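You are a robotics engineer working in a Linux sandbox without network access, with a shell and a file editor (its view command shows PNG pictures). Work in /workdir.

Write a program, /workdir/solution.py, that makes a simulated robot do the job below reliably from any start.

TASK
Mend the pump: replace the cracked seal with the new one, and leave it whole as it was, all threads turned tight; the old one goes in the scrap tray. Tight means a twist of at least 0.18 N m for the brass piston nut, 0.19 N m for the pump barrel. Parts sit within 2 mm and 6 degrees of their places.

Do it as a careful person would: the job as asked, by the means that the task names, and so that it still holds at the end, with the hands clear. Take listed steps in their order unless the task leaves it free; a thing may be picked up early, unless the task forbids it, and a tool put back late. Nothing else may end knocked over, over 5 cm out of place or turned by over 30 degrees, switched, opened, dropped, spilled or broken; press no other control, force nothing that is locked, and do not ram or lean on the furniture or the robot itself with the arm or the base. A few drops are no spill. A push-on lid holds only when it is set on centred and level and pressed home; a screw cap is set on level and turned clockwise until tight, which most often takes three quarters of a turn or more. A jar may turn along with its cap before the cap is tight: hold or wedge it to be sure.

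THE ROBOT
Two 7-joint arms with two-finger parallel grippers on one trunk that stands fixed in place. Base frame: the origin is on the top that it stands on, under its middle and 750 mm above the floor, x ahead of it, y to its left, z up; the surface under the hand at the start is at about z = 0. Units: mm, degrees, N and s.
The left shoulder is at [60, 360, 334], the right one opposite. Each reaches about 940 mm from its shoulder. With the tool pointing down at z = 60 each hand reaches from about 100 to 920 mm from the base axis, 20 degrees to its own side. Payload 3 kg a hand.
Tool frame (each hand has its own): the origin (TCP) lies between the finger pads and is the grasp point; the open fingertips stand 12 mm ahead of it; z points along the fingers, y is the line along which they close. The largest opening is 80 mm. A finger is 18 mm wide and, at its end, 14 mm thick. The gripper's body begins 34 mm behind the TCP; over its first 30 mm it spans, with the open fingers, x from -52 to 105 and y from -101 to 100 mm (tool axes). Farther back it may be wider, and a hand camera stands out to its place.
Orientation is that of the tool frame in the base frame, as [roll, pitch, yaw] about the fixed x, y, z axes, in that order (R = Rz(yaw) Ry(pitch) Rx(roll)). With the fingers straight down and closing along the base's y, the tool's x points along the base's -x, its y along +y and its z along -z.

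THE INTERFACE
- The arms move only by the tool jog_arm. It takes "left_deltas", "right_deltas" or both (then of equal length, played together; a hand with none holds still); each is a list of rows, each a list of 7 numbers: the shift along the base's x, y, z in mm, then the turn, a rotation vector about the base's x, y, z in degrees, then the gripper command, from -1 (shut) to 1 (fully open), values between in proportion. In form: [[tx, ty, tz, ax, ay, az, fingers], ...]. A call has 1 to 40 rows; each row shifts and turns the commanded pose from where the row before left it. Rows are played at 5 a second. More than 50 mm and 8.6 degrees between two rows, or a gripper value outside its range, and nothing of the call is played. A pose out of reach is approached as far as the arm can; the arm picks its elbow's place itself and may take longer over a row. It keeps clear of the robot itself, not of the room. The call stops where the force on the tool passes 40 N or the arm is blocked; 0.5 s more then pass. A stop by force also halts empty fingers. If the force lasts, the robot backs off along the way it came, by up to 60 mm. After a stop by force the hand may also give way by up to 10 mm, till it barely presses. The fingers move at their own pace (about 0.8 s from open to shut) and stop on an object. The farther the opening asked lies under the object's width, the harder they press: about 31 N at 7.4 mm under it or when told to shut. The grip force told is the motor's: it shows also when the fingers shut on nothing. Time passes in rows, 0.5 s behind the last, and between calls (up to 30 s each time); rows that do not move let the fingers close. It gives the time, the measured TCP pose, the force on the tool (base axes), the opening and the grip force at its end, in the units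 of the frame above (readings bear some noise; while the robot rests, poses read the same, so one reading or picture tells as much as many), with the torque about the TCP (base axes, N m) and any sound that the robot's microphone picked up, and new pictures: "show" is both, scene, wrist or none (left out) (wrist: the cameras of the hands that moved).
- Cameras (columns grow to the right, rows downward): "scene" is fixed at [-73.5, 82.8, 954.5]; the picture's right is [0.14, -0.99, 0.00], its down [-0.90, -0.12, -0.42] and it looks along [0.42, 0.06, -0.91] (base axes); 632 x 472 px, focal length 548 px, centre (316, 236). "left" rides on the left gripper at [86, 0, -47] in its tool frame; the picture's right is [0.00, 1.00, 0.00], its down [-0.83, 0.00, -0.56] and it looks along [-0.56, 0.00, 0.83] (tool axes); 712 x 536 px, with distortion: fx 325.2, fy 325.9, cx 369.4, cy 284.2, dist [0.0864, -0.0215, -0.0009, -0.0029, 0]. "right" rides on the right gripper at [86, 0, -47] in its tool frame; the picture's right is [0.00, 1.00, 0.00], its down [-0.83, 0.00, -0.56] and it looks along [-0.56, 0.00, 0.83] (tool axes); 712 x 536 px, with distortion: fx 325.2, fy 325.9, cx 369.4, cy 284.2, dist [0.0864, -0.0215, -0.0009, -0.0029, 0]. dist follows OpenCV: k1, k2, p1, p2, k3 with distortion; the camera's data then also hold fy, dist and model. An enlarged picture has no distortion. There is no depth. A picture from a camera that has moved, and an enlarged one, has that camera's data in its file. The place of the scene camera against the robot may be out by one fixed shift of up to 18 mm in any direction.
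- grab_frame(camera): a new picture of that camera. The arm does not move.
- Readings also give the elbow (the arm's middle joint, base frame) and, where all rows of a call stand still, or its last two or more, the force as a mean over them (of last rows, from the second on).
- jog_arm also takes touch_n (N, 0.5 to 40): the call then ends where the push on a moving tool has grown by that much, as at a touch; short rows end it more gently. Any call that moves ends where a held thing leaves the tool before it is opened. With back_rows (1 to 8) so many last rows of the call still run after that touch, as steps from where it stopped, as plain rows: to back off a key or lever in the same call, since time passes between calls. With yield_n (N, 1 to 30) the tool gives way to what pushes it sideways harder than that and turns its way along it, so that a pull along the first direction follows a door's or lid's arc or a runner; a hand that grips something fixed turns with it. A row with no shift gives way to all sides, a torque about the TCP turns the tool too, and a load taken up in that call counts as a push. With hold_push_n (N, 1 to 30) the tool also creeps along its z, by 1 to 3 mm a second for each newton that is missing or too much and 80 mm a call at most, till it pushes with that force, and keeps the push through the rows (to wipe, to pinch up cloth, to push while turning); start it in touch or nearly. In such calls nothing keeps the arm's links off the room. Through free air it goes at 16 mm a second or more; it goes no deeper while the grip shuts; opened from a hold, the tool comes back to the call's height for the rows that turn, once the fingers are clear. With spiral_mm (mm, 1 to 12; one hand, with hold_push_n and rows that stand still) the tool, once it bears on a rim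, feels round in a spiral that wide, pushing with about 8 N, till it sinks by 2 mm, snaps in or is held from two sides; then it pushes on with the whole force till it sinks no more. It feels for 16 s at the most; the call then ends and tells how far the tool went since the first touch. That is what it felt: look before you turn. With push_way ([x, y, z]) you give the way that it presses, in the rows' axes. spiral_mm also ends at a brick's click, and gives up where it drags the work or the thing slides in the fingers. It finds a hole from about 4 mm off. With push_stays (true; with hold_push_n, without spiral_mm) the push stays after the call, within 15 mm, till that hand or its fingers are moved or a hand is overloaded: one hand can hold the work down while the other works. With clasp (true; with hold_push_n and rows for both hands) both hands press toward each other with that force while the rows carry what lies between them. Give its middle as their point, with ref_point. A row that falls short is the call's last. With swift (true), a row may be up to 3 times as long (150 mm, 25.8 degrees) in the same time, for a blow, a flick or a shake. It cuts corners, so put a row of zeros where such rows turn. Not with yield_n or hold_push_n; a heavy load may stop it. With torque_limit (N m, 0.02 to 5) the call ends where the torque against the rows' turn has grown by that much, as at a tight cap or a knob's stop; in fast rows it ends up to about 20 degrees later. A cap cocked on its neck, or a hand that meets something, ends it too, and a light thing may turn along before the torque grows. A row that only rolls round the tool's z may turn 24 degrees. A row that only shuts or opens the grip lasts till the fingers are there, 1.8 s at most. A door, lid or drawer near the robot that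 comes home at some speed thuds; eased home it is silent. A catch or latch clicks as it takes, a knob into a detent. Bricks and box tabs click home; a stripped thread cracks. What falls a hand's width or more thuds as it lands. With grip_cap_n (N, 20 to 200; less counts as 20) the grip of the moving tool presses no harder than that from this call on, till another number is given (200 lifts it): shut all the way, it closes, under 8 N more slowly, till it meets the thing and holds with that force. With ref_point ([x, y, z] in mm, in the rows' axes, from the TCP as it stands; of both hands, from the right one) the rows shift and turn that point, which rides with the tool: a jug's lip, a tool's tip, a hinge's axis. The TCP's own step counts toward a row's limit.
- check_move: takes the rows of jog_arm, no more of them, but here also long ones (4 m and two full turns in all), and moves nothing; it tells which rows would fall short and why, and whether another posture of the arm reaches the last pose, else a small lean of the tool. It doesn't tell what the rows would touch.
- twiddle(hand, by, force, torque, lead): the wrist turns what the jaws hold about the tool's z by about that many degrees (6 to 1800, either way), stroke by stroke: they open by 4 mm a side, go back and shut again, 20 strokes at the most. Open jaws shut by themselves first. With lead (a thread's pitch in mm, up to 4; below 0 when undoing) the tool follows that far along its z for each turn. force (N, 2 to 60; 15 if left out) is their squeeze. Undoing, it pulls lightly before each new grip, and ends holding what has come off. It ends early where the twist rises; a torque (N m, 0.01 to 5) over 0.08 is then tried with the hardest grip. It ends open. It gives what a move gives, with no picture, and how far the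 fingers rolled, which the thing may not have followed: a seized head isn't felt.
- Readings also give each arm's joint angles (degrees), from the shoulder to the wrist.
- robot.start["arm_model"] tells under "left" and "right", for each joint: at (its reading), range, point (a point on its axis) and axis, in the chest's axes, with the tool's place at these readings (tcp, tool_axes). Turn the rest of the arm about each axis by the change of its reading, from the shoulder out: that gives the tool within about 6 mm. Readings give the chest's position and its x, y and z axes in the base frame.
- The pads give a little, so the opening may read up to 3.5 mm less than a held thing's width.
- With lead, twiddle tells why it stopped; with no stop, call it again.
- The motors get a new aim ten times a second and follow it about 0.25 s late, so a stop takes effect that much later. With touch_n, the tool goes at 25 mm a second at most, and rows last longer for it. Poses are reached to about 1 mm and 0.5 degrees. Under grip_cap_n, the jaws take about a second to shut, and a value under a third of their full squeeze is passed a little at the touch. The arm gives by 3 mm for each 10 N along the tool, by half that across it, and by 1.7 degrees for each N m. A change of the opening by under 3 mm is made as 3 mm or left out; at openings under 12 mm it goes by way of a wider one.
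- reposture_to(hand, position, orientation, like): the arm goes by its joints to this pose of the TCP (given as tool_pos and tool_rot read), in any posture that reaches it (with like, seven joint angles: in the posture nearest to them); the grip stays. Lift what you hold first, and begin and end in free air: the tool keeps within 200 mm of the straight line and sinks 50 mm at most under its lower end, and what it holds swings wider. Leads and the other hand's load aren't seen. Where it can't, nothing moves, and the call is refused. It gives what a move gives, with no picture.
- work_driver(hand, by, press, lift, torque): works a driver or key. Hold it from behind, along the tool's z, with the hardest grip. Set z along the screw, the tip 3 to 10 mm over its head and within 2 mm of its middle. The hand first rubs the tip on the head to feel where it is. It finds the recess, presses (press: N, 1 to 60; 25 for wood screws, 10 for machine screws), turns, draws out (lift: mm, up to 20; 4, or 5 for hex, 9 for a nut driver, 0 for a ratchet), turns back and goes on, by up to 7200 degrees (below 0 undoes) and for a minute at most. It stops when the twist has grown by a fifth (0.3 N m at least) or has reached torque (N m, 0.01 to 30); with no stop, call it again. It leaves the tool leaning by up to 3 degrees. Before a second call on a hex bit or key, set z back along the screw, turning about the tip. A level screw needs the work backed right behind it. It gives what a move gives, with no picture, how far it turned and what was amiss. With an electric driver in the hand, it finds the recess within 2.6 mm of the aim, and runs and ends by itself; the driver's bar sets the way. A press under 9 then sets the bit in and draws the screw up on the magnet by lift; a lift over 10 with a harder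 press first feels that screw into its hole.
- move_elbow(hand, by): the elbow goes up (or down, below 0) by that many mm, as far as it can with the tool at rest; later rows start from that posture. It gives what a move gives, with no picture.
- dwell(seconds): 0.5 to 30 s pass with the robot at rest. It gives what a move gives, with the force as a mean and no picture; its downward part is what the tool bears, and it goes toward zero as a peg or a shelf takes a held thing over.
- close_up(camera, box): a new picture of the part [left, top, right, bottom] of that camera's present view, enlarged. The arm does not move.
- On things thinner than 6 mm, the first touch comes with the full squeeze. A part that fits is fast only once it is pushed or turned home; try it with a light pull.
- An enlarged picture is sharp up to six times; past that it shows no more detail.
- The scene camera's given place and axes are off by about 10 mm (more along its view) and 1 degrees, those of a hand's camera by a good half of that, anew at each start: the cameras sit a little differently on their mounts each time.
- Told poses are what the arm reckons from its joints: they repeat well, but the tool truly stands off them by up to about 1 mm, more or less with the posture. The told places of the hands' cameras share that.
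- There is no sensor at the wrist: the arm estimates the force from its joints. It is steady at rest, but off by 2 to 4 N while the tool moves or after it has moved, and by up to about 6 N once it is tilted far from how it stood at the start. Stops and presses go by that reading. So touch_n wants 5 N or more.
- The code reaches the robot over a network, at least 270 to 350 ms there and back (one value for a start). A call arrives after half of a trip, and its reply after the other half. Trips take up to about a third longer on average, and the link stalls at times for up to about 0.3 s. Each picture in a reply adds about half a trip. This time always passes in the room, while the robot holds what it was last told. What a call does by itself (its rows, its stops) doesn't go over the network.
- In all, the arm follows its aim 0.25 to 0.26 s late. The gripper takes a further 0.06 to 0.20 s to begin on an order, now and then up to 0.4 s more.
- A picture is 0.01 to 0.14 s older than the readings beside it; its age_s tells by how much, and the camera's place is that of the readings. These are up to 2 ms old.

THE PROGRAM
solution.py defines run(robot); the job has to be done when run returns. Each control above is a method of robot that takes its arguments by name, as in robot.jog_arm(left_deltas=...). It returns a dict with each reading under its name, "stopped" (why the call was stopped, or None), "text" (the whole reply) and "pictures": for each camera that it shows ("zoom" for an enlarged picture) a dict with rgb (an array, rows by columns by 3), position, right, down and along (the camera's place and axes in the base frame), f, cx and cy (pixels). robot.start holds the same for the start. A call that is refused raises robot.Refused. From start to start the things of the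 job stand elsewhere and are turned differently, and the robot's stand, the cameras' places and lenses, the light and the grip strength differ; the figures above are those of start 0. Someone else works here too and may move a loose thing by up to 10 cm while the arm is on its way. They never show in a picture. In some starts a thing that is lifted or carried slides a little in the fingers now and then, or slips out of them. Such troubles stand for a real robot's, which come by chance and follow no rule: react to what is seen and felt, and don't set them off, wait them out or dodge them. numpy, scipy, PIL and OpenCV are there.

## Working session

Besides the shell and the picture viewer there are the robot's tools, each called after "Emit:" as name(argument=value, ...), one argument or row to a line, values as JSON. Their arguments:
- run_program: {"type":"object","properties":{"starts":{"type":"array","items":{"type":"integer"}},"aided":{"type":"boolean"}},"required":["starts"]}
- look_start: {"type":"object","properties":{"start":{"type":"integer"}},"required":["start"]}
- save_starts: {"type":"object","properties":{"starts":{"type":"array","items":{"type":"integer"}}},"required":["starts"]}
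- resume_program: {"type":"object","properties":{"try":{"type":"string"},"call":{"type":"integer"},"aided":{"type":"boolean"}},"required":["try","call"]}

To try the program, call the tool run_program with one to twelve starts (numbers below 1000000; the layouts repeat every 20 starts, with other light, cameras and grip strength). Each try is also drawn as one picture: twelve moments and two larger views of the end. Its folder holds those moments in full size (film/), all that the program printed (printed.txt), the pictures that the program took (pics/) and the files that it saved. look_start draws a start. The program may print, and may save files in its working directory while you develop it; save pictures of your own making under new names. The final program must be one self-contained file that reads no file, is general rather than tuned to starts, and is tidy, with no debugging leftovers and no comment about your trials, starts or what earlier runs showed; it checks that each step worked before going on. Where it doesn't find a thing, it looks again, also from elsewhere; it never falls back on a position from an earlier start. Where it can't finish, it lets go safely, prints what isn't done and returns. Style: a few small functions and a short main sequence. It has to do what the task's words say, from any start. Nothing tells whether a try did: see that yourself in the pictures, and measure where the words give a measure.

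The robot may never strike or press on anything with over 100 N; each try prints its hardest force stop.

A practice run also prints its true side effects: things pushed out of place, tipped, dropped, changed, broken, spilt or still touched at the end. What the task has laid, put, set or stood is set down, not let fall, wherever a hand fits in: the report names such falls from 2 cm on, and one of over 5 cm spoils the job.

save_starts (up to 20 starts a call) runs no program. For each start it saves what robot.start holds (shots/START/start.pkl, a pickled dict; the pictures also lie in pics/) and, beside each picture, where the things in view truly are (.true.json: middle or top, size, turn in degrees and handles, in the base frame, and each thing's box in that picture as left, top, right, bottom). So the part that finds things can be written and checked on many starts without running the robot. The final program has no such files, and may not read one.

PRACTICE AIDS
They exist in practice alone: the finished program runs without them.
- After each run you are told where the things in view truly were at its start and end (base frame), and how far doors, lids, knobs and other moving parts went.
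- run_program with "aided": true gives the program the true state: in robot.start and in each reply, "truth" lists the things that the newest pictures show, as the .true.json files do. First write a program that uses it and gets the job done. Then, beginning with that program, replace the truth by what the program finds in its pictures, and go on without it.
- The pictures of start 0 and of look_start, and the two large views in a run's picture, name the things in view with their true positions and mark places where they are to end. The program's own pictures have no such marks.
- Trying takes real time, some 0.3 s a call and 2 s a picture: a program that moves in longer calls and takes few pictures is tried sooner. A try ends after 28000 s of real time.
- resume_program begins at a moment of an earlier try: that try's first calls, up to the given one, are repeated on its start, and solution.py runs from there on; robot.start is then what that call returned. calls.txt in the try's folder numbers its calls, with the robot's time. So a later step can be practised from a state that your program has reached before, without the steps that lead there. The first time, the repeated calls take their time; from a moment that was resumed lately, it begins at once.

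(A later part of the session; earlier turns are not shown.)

```bash
cd /workdir; cat runs/009_start2/solution.py; for s in 2 6 9 12 14 16; do echo "== $s"; cat runs/009_start$s/printed.txt | cut -c1-150 | tail -22; done
```

```text
import sys, re; sys.path.insert(0, '/workdir')
from lib import *
def plan_rows(A, pos, yaw, n=None):
    d = np.array(pos, float) - A.aim
    mid = A.az(pos) - 45 * A.sign
    yaw = yaw + 360 * np.round((mid - yaw) / 360)
    turn = yaw - (A.wrist() + A.az(A.aim))
    n = n or int(max(1, np.ceil(np.linalg.norm(d) / 45), np.ceil(abs(turn) / 8.4)))
    return [[*map(float, d / n), 0, 0, float(turn / n), A.grip]] * n
def both(robot, L, R, pl, pr, yl, yr, **kw):
    n = max(len(plan_rows(L, pl, yl)), len(plan_rows(R, pr, yr)))
    r = robot.jog_arm(left_deltas=plan_rows(L, pl, yl, n), right_deltas=plan_rows(R, pr, yr, n), **kw)
    for A, p, y in ((L, pl, yl), (R, pr, yr)):
        A.take(r); A.aim = np.array(p, float); A.aim_rot = down(y); A.say(A.side)
    return r
def run(robot):
    L = Arm(robot, 'left'); R = Arm(robot, 'right')
    r = both(robot, L, R, [290, 200, 400], [290, -200, 400], -90, 90, show='both')
    pickle.dump(r, open('survey.pkl', 'wb'))
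    t = {t['name']: t.get('centre', t.get('top')) for t in robot.start['truth'] + r['truth']}
    if t['pump barrel'][0] > 260 : return
    r = both(robot, L, R, [330, 480, 380], [330, -480, 380], -90, 90)
    for A in (L, R):
        for name, z in (('pump barrel', 115), ('new seal', 14), ('scrap tray', 18)):
            p = t[name]
            if np.hypot(p[0] - 60, p[1] - 360 * A.sign) > 380 and p[0] > 190: continue
            out = ''
            for yaw in range(-180, 180, 30):
                rows = plan_rows(A, [280, 0, 220], yaw, 4) + [[p[0] - 280, p[1], 0, 0, 0, 0, 1], [0, 0, z - 220, 0, 0, 0, 1]]
                x = robot.check_move(**{A.side + '_deltas': rows})['text']
                out += ' %d:%s' % (yaw, 'ok' if 'every row' in x else re.search(r'row ([\d, ]+) ', x).group(1).replace(', ', '') + ('B' if 'body' in x else 'J' if 'joint' in x else '?') + ('n' if 'no clear' in x else 'p'))
            print(A.side, name, p[:2], out)
== 2
left t=3.0 pos [290.2 200.  400. ] err [0.2 0.  0. ] yaw -89.9 lean [-0.2 -0.1] F [ 0.8 -0.4  0.3] T [ 0.13  0.07 -0.03] w 80.0 0.0 q [ 48 -53 -10 152
right t=3.0 pos [ 289.  -199.7  400.4] err [-1.   0.3  0.4] yaw 90.3 lean [-0.2 -0. ] F [ 0.3 -0.7  0.2] T [ 0.06  0.18 -0.24] w 80.0 0.0 q [ 56 -55 -
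left t=6.0 pos [330.1 480.  379.2] err [ 0.1  0.  -0.8] yaw -90.0 lean [-0.2 -0.2] F [-0.6 -2.2  0.5] T [ 0.11 -0.37  0.01] w 80.0 0.1 q [ 30 -66 -39 
right t=6.0 pos [ 329.2 -480.   379.4] err [-0.8  0.  -0.6] yaw 90.1 lean [-0.3  0.1] F [ 0.2 -0.8  0.4] T [ 0.1   0.09 -0.2 ] w 80.0 0.1 q [ 38 -72 -
left pump barrel [105.0, 10.0]  -180:ok -150:ok -120:ok -90:6Bn -60:ok -30:ok 0:6Bn 30:ok 60:6Bp 90:6Bn 120:ok 150:ok
left new seal [175.0, 97.0]  -180:ok -150:ok -120:ok -90:ok -60:ok -30:ok 0:ok 30:ok 60:ok 90:6Jp 120:6Jp 150:ok
left scrap tray [65.0, -180.0]  -180:56?n -150:6Bn -120:ok -90:ok -60:ok -30:56?n 0:56?n 30:6Bn 60:56Bn 90:56Bn 120:56?n 150:56?n
right pump barrel [105.0, 10.0]  -180:ok -150:ok -120:ok -90:6Bn -60:6Bp -30:ok 0:6Bn 30:ok 60:ok 90:6Bn 120:ok 150:ok
right new seal [175.0, 97.0]  -180:ok -150:ok -120:ok -90:ok -60:ok -30:ok 0:ok 30:ok 60:ok 90:ok 120:ok 150:ok
right scrap tray [65.0, -180.0]  -180:56Jn -150:56Jn -120:56Bp -90:56Bp -60:56Jp -30:56Jn 0:56Jn 30:56Jn 60:56Jn 90:56Jn 120:56Jn 150:56Jn
== 6
left t=3.0 pos [289.4 200.4 398.9] err [-0.6  0.4 -1.1] yaw -90.2 lean [-0.  0.] F [ 0.2  0.3 -0.7] T [-0.12  0.05  0.02] w 80.1 0.0 q [ 36 -53  -1 15
right t=3.0 pos [ 289.9 -199.5  400.8] err [-0.1  0.5  0.8] yaw 90.2 lean [ 0.  -0.3] F [ 1.2 -1.  -1.6] T [0.06 0.2  0.  ] w 80.1 0.2 q [ 28 -52   5 
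left t=5.7 pos [329.2 479.9 379.4] err [-0.8 -0.1 -0.6] yaw -90.2 lean [-0.  -0.2] F [-0.4  0.3 -0.5] T [-0.14  0.01  0.04] w 80.1 0.1 q [ 20 -60 -33 
right t=5.7 pos [ 329.6 -480.   379.8] err [-0.4  0.  -0.2] yaw 90.1 lean [-0.1  0.1] F [-1.   0.  -1.2] T [-0.08  0.16 -0.15] w 80.1 0.1 q [ 12 -56 -
left scrap tray [185.0, -241.0]  -180:6Bn -150:ok -120:ok -90:5?p -60:56?n -30:6Bn 0:ok 30:6?n 60:56?n 90:56?n 120:56?n 150:6Bn
right pump barrel [255.0, -40.0]  -180:ok -150:ok -120:ok -90:ok -60:ok -30:ok 0:ok 30:ok 60:ok 90:ok 120:ok 150:ok
right scrap tray [185.0, -241.0]  -180:56Bp -150:56Bp -120:56Bp -90:56Bn -60:56Jn -30:56Jn 0:56Jn 30:56Jn 60:56Jn 90:56Jp 120:56Jn 150:56Bn
== 9
left t=3.0 pos [289.8 199.6 400.4] err [-0.2 -0.4  0.4] yaw -90.1 lean [0.  0.2] F [ 1.9  1.4 -1.1] T [ 0.1   0.2  -0.15] w 79.9 0.1 q [ 36 -52  -1 15
right t=3.0 pos [ 289.2 -199.6  400.4] err [-0.8  0.4  0.4] yaw 90.2 lean [ 0.1 -0.1] F [ 0. -2.  0.] T [ 0.19  0.   -0.06] w 79.9 0.0 q [ 78 -62 -29 
left t=5.8 pos [329.6 479.5 379.6] err [-0.4 -0.5 -0.4] yaw -89.9 lean [-0.1  0.1] F [ 0.9 -2.3  0.7] T [ 0.14  0.06 -0.05] w 79.9 0.1 q [ 19 -60 -32 
right t=5.8 pos [ 329.4 -479.8  380.3] err [-0.6  0.2  0.3] yaw 90.1 lean [-0.   0.1] F [-0.3 -1.2  1. ] T [ 0.11 -0.02 -0.09] w 79.9 0.2 q [ 52 -85 -
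left pump barrel [205.0, 60.0]  -180:ok -150:ok -120:ok -90:ok -60:ok -30:ok 0:ok 30:ok 60:ok 90:ok 120:ok 150:ok
left scrap tray [156.0, -136.0]  -180:ok -150:ok -120:ok -90:ok -60:ok -30:ok 0:ok 30:ok 60:ok 90:ok 120:ok 150:ok
right scrap tray [156.0, -136.0]  -180:6Jp -150:6Jp -120:6Bp -90:6Bp -60:6Jp -30:6Jp 0:6Jp 30:6Jp 60:6Jp 90:6Jp 120:6Jp 150:6Jp
== 12
left t=3.1 pos [290.2 199.3 400.6] err [ 0.2 -0.7  0.6] yaw -90.1 lean [-0.  0.] F [ 0.6  0.7 -0.1] T [-0.08 -0.04 -0.01] w 80.0 0.0 q [ 22 -53  10 15
right t=3.1 pos [ 289.9 -200.3  400.3] err [-0.1 -0.3  0.3] yaw 90.0 lean [-0.2  0.1] F [-1.5 -0.5  0.3] T [-0.13  0.07 -0.04] w 80.0 0.0 q [ 46 -53  
left t=5.8 pos [330.3 480.2 380. ] err [0.3 0.2 0. ] yaw -90.0 lean [-0.1 -0.3] F [ 0.  -0.7  0.8] T [ 0.23 -0.02 -0.07] w 80.0 0.0 q [  6 -54 -24 153
right t=5.8 pos [ 329.2 -479.6  380.3] err [-0.8  0.4  0.3] yaw 90.1 lean [-0.2  0.4] F [-0.5  1.1 -0.4] T [-0.11  0.   -0.22] w 80.0 0.0 q [ 29 -65 -
left pump barrel [155.0, 110.0]  -180:ok -150:ok -120:ok -90:ok -60:ok -30:ok 0:ok 30:ok 60:ok 90:6Bp 120:6Bp 150:ok
left new seal [90.0, 42.0]  -180:ok -150:ok -120:ok -90:6Bn -60:6Bn -30:6Bn 0:6Bn 30:6Bn 60:6Bp 90:6Bn 120:6Bn 150:6Bn
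right pump barrel [155.0, 110.0]  -180:ok -150:ok -120:ok -90:ok -60:ok -30:ok 0:ok 30:ok 60:ok 90:ok 120:ok 150:ok
right new seal [90.0, 42.0]  -180:6Bp -150:6Bp -120:6Bp -90:6Bn -60:56Bn -30:6Bn 0:6Bn 30:6Bn 60:6Bp 90:6Bn 120:6Bn 150:6Bn
right scrap tray [199.0, -47.0]  -180:ok -150:ok -120:ok -90:ok -60:ok -30:ok 0:ok 30:ok 60:ok 90:ok 120:ok 150:ok
== 14
left t=3.1 pos [289.3 200.4 399.2] err [-0.7  0.4 -0.8] yaw -90.1 lean [-0.  -0.4] F [0.5 0.2 1. ] T [0.04 0.13 0.05] w 79.9 0.0 q [ 42 -53  -6 153  -
right t=3.1 pos [ 289.2 -199.5  399.6] err [-0.8  0.5 -0.4] yaw 90.1 lean [ 0.1 -0.1] F [1.2 0.3 0.9] T [-0.2   0.07 -0.09] w 79.9 0.0 q [ 20 -54  12 
left t=6.0 pos [329.6 480.3 379.1] err [-0.4  0.3 -0.9] yaw -90.0 lean [ 0.  -0.6] F [ 0.1 -0.7 -0.4] T [-0.03 -0.11  0.06] w 79.9 0.2 q [ 26 -63 -36 
right t=6.0 pos [ 329.8 -479.6  379.6] err [-0.2  0.4 -0.4] yaw 90.0 lean [0.1 0.2] F [2.  0.  1.3] T [-0.03  0.2  -0.01] w 79.9 0.2 q [  3 -53 -21 15
left pump barrel [155.0, -40.0]  -180:ok -150:ok -120:ok -90:ok -60:ok -30:ok 0:ok 30:ok 60:ok 90:ok 120:ok 150:ok
left new seal [21.0, -213.0]  -180:56?n -150:56?n -120:56?n -90:56?n -60:56?n -30:56?n 0:56?n 30:56?n 60:56Bn 90:56?n 120:56?n 150:56?n
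right pump barrel [155.0, -40.0]  -180:ok -150:ok -120:ok -90:ok -60:ok -30:ok 0:ok 30:ok 60:ok 90:ok 120:ok 150:ok
right new seal [21.0, -213.0]  -180:56Jn -150:56Bn -120:56Bn -90:56Bn -60:56Jn -30:56Jn 0:56Jn 30:56Jn 60:56Jn 90:56Jn 120:56Jn 150:56Jn
right scrap tray [225.0, -224.0]  -180:56Jp -150:56Bp -120:56Bp -90:56Bp -60:56Jp -30:56Jp 0:56Jp 30:56Jp 60:56Jp 90:56Jp 120:56Jp 150:56Jp
== 16
left t=2.9 pos [290.  200.2 399.5] err [ 0.   0.2 -0.5] yaw -90.3 lean [-0.  -0.2] F [ 0.8  0.4 -0.1] T [0.  0.2 0.1] w 79.9 0.0 q [ 36 -53  -1 153  -
right t=2.9 pos [ 290.5 -200.1  399.8] err [ 0.5 -0.1 -0.2] yaw 90.1 lean [ 0.2 -0.2] F [ 0.6 -0.7  0.3] T [ 0.29  0.32 -0.09] w 79.9 0.0 q [ 40 -53  
left t=5.7 pos [329.4 480.8 379.1] err [-0.6  0.8 -0.9] yaw -90.1 lean [-0.1 -0.4] F [2.6 0.3 0.9] T [0.05 0.31 0.02] w 79.9 0.0 q [ 20 -60 -33 152 -2
right t=5.7 pos [ 330.1 -480.7  380.2] err [ 0.1 -0.7  0.2] yaw 89.9 lean [0.2 0.2] F [ 2.1 -0.3 -1.1] T [-0.2   0.39  0.  ] w 79.9 0.0 q [ 24 -62 -35
left pump barrel [155.0, 60.0]  -180:ok -150:ok -120:ok -90:ok -60:ok -30:ok 0:ok 30:ok 60:ok 90:ok 120:ok 150:ok
left new seal [128.0, -25.0]  -180:ok -150:ok -120:6Bn -90:6Bn -60:ok -30:ok 0:6Bn 30:ok 60:6Bn 90:6Bn 120:ok 150:ok
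left scrap tray [156.0, -171.0]  -180:ok -150:ok -120:ok -90:ok -60:ok -30:ok 0:ok 30:ok 60:6Bn 90:ok 120:ok 150:ok
right pump barrel [155.0, 60.0]  -180:ok -150:ok -120:ok -90:ok -60:ok -30:ok 0:ok 30:ok 60:ok 90:ok 120:ok 150:ok
right new seal [128.0, -25.0]  -180:ok -150:ok -120:ok -90:6Bn -60:6Bp -30:ok 0:6Bn 30:ok 60:ok 90:6Bn 120:ok 150:ok
right scrap tray [156.0, -171.0]  -180:56Bp -150:56Bp -120:56Bp -90:56Bp -60:56Jp -30:56Jp 0:56Jp 30:56Jp 60:56Jn 90:56Jp 120:56Bp 150:56Bp
```

```bash
cd /workdir; grep -h -A1 -B1 "spiral" runs/011_start*/printed.txt | cut -c1-520 | head -30; grep -h "left the tool" runs/012_start1/printed.txt | cut -c1-600 | head -3; grep -h "as much as was asked" runs/011_start1/printed.txt | head -1 | cut -c1-700; cat runs/011_start1/pics/*zoom.json | head -40 | tr -d '\n ' | cut -c1-600; python3 - <<'E'
import pickle
L=pickle.load(open('runs/011_start1/log.pkl','rb'))
print({(l['pic']['rgb'].shape, round(l['pic']['f'])) for l in L})
print(L[0]['truth'])
E
```

```text
   >> right joints allow a turn about the tool's z of: [300.0, -60.0] | the right tool went since the first touch: [-0.1, -0.1, -0.1] | stopped in row 2 (right hand): it sank and bears again, or is held from two sides; the commanded pose is now the measured one
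spiral t=260.1 pos [354.9 110.1 125.3] err [0. 0. 0.] yaw -117.5 lean [0.1 0.5] F [ 0.5  0.6 -0.8] T [ 0.21  0.24 -0.06] w 23.5 27.2 q [  -8   48   69  122  -59   54 -147] STOP stopped in row 2 (right hand): it sank and bears again, or is held from two sides; the commanded pose is now the measured one
screw t=269.3 pos [354.8 110.  124.6] err [-0.2  0.   0.8] yaw -17.3 lean [0.2 0. ] F [0.  2.  0.7] T [-0.04  0.34 -0.06] w 23.5 27.2 q [ 30  22  28 126 -18  35  88]  
--
   >> right joints allow a turn about the tool's z of: [160.0, -250.0] | the right tool went since the first touch: [-0.5, 1.5, 0.0] | stops so far: 1, the hardest at 40 N | stopped in row 2 (right hand): the force on the tool passed its limit at 40 N (the readings are from after the stop); the commanded pose is now the measured one
spiral t=205.7 pos [356.5 110.9 114.5] err [0. 0. 0.] yaw 59.9 lean [-0.1 -0.3] F [-0.7 -0.1  1.9] T [ 0.06 -0.1   0.08] w 0.0 0.0 q [ 14  29  43 124 -33  39  20] STOP stopped in row 2 (right hand): the force on the tool passed its limit at 40 N (the readings are from after the stop); the commanded pose is now the measured one
      new seal [221.0, -132.0, 7.0] yaw 179.0 tilt 0 [0.0, 14.0]
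--
   >> right joints allow a turn about the tool's z of: [300.0, -60.0] | the right tool went since the first touch: [0.0, 0.0, 0.0] | stops so far: 1, the hardest at 40 N | stopped in row 2 (right hand): it sank and bears again, or is held from two sides; the commanded pose is now the measured one
spiral t=236.0 pos [355.6 110.4 120.1] err [0. 0. 0.] yaw -117.4 lean [-0.  -0.1] F [-0.5 -2.1  1.8] T [0.42 0.1  0.08] w 24.0 43.3 q [  -8   51   70  121  -62   56 -146] STOP stopped in row 2 (right hand): it sank and bears again, or is held from two sides; the commanded pose is now the measured one
   settle t=239.6 pos [354.1 109.9 119.9] err [-0.3  0.3 -0.1] yaw -117.4 lean [-0.  -0.1] F [-0.3 -1.6  0.5] T [ 0.45 -0.03  0.08] w 34.1 0.2 q [  -9   51   70  122  -62   56 -146]  
   >> right joints allow a turn about the tool's z of: [300.0, -60.0] | stopped in row 6 (right hand): the held thing left the tool; the commanded pose is now the measured one
   >> right joints allow a turn about the tool's z of: [140.0, -270.0] | stopped in row 5 (right hand): the force on the tool changed by as much as was asked; the commanded pose now lies on the row's line, as far along as the tool got
{"position":[268.9,109.8,308.0],"right":[0.0008,1.0,0.0011],"down":[0.8269,-0.0013,0.5623],"along":[0.5623,0.0004,-0.8269],"f":1048.4,"cx":357.7,"cy":463.9,"age_s":0.029}{"position":[268.8,109.5,207.9],"right":[-0.0003,1.0,0.001],"down":[0.8271,-0.0003,0.5622],"along":[0.5622,0.001,-0.8271],"f":758.7,"cx":354.2,"cy":157.9,"age_s":0.045}{"position":[441.2,109.5,207.4],"right":[-0.0012,-1.0,-0.001],"down":[-0.8247,0.0005,0.5657],"along":[-0.5657,0.0015,-0.8247],"f":756.6,"cx":359.7,"cy":160.4,"age_s":0.038}{"position":[393.8,187.1,167.6],"right":[0.8939,-0.4483,-0.0003],"down":[-0.372,-0.742,0.5
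{((539, 712, 3), 794), ((539, 712, 3), 1035), ((539, 712, 3), 1044), ((539, 712, 3), 757), ((539, 712, 3), 1541), ((539, 712, 3), 839), ((539, 712, 3), 1031), ((539, 712, 3), 1394), ((539, 712, 3), 927), ((539, 712, 3), 930), ((539, 712, 3), 759), ((539, 712, 3), 466), ((539, 712, 3), 957), ((539, 712, 3), 1146), ((539, 712, 3), 905), ((539, 712, 3), 795), ((539, 712, 3), 1097), ((539, 712, 3), 1048), ((539, 712, 3), 465), ((539, 712, 3), 1063), ((539, 712, 3), 602)}
[{'name': 'new seal', 'centre': [257.0, 28.0, 7.0], 'size': [45.0, 45.0, 14.0], 'yaw': -112.0, 'tilt': 0, 'foot_top_z': [0.0, 14.0]}, {'name': 'pump barrel', 'centre': [355.0, 110.0, 84.0], 'size': [51.0, 51.0, 108.0], 'yaw': -90.0, 'tilt': 0, 'foot_top_z': [30.0, 138.0]}, {'name': 'scrap tray', 'top': [380.0, -99.0, 4.0], 'size': [114.0, 94.0], 'yaw': -96.0}, {'name': 'pump leaflet', 'centre': [563.0, 35.0, 133.0], 'size': [420.0, 193.0, 265.0], 'yaw': -90.0, 'tilt': 0, 'foot_top_z': [0.0, 265.0]}, {'name': 'scrap tray', 'centre': [380.0, -99.0, 13.0], 'size': [120.0, 100.0, 26.0], 'yaw': -96.0, 'tilt': 0, 'foot_top_z': [0.0, 26.0]}]
```

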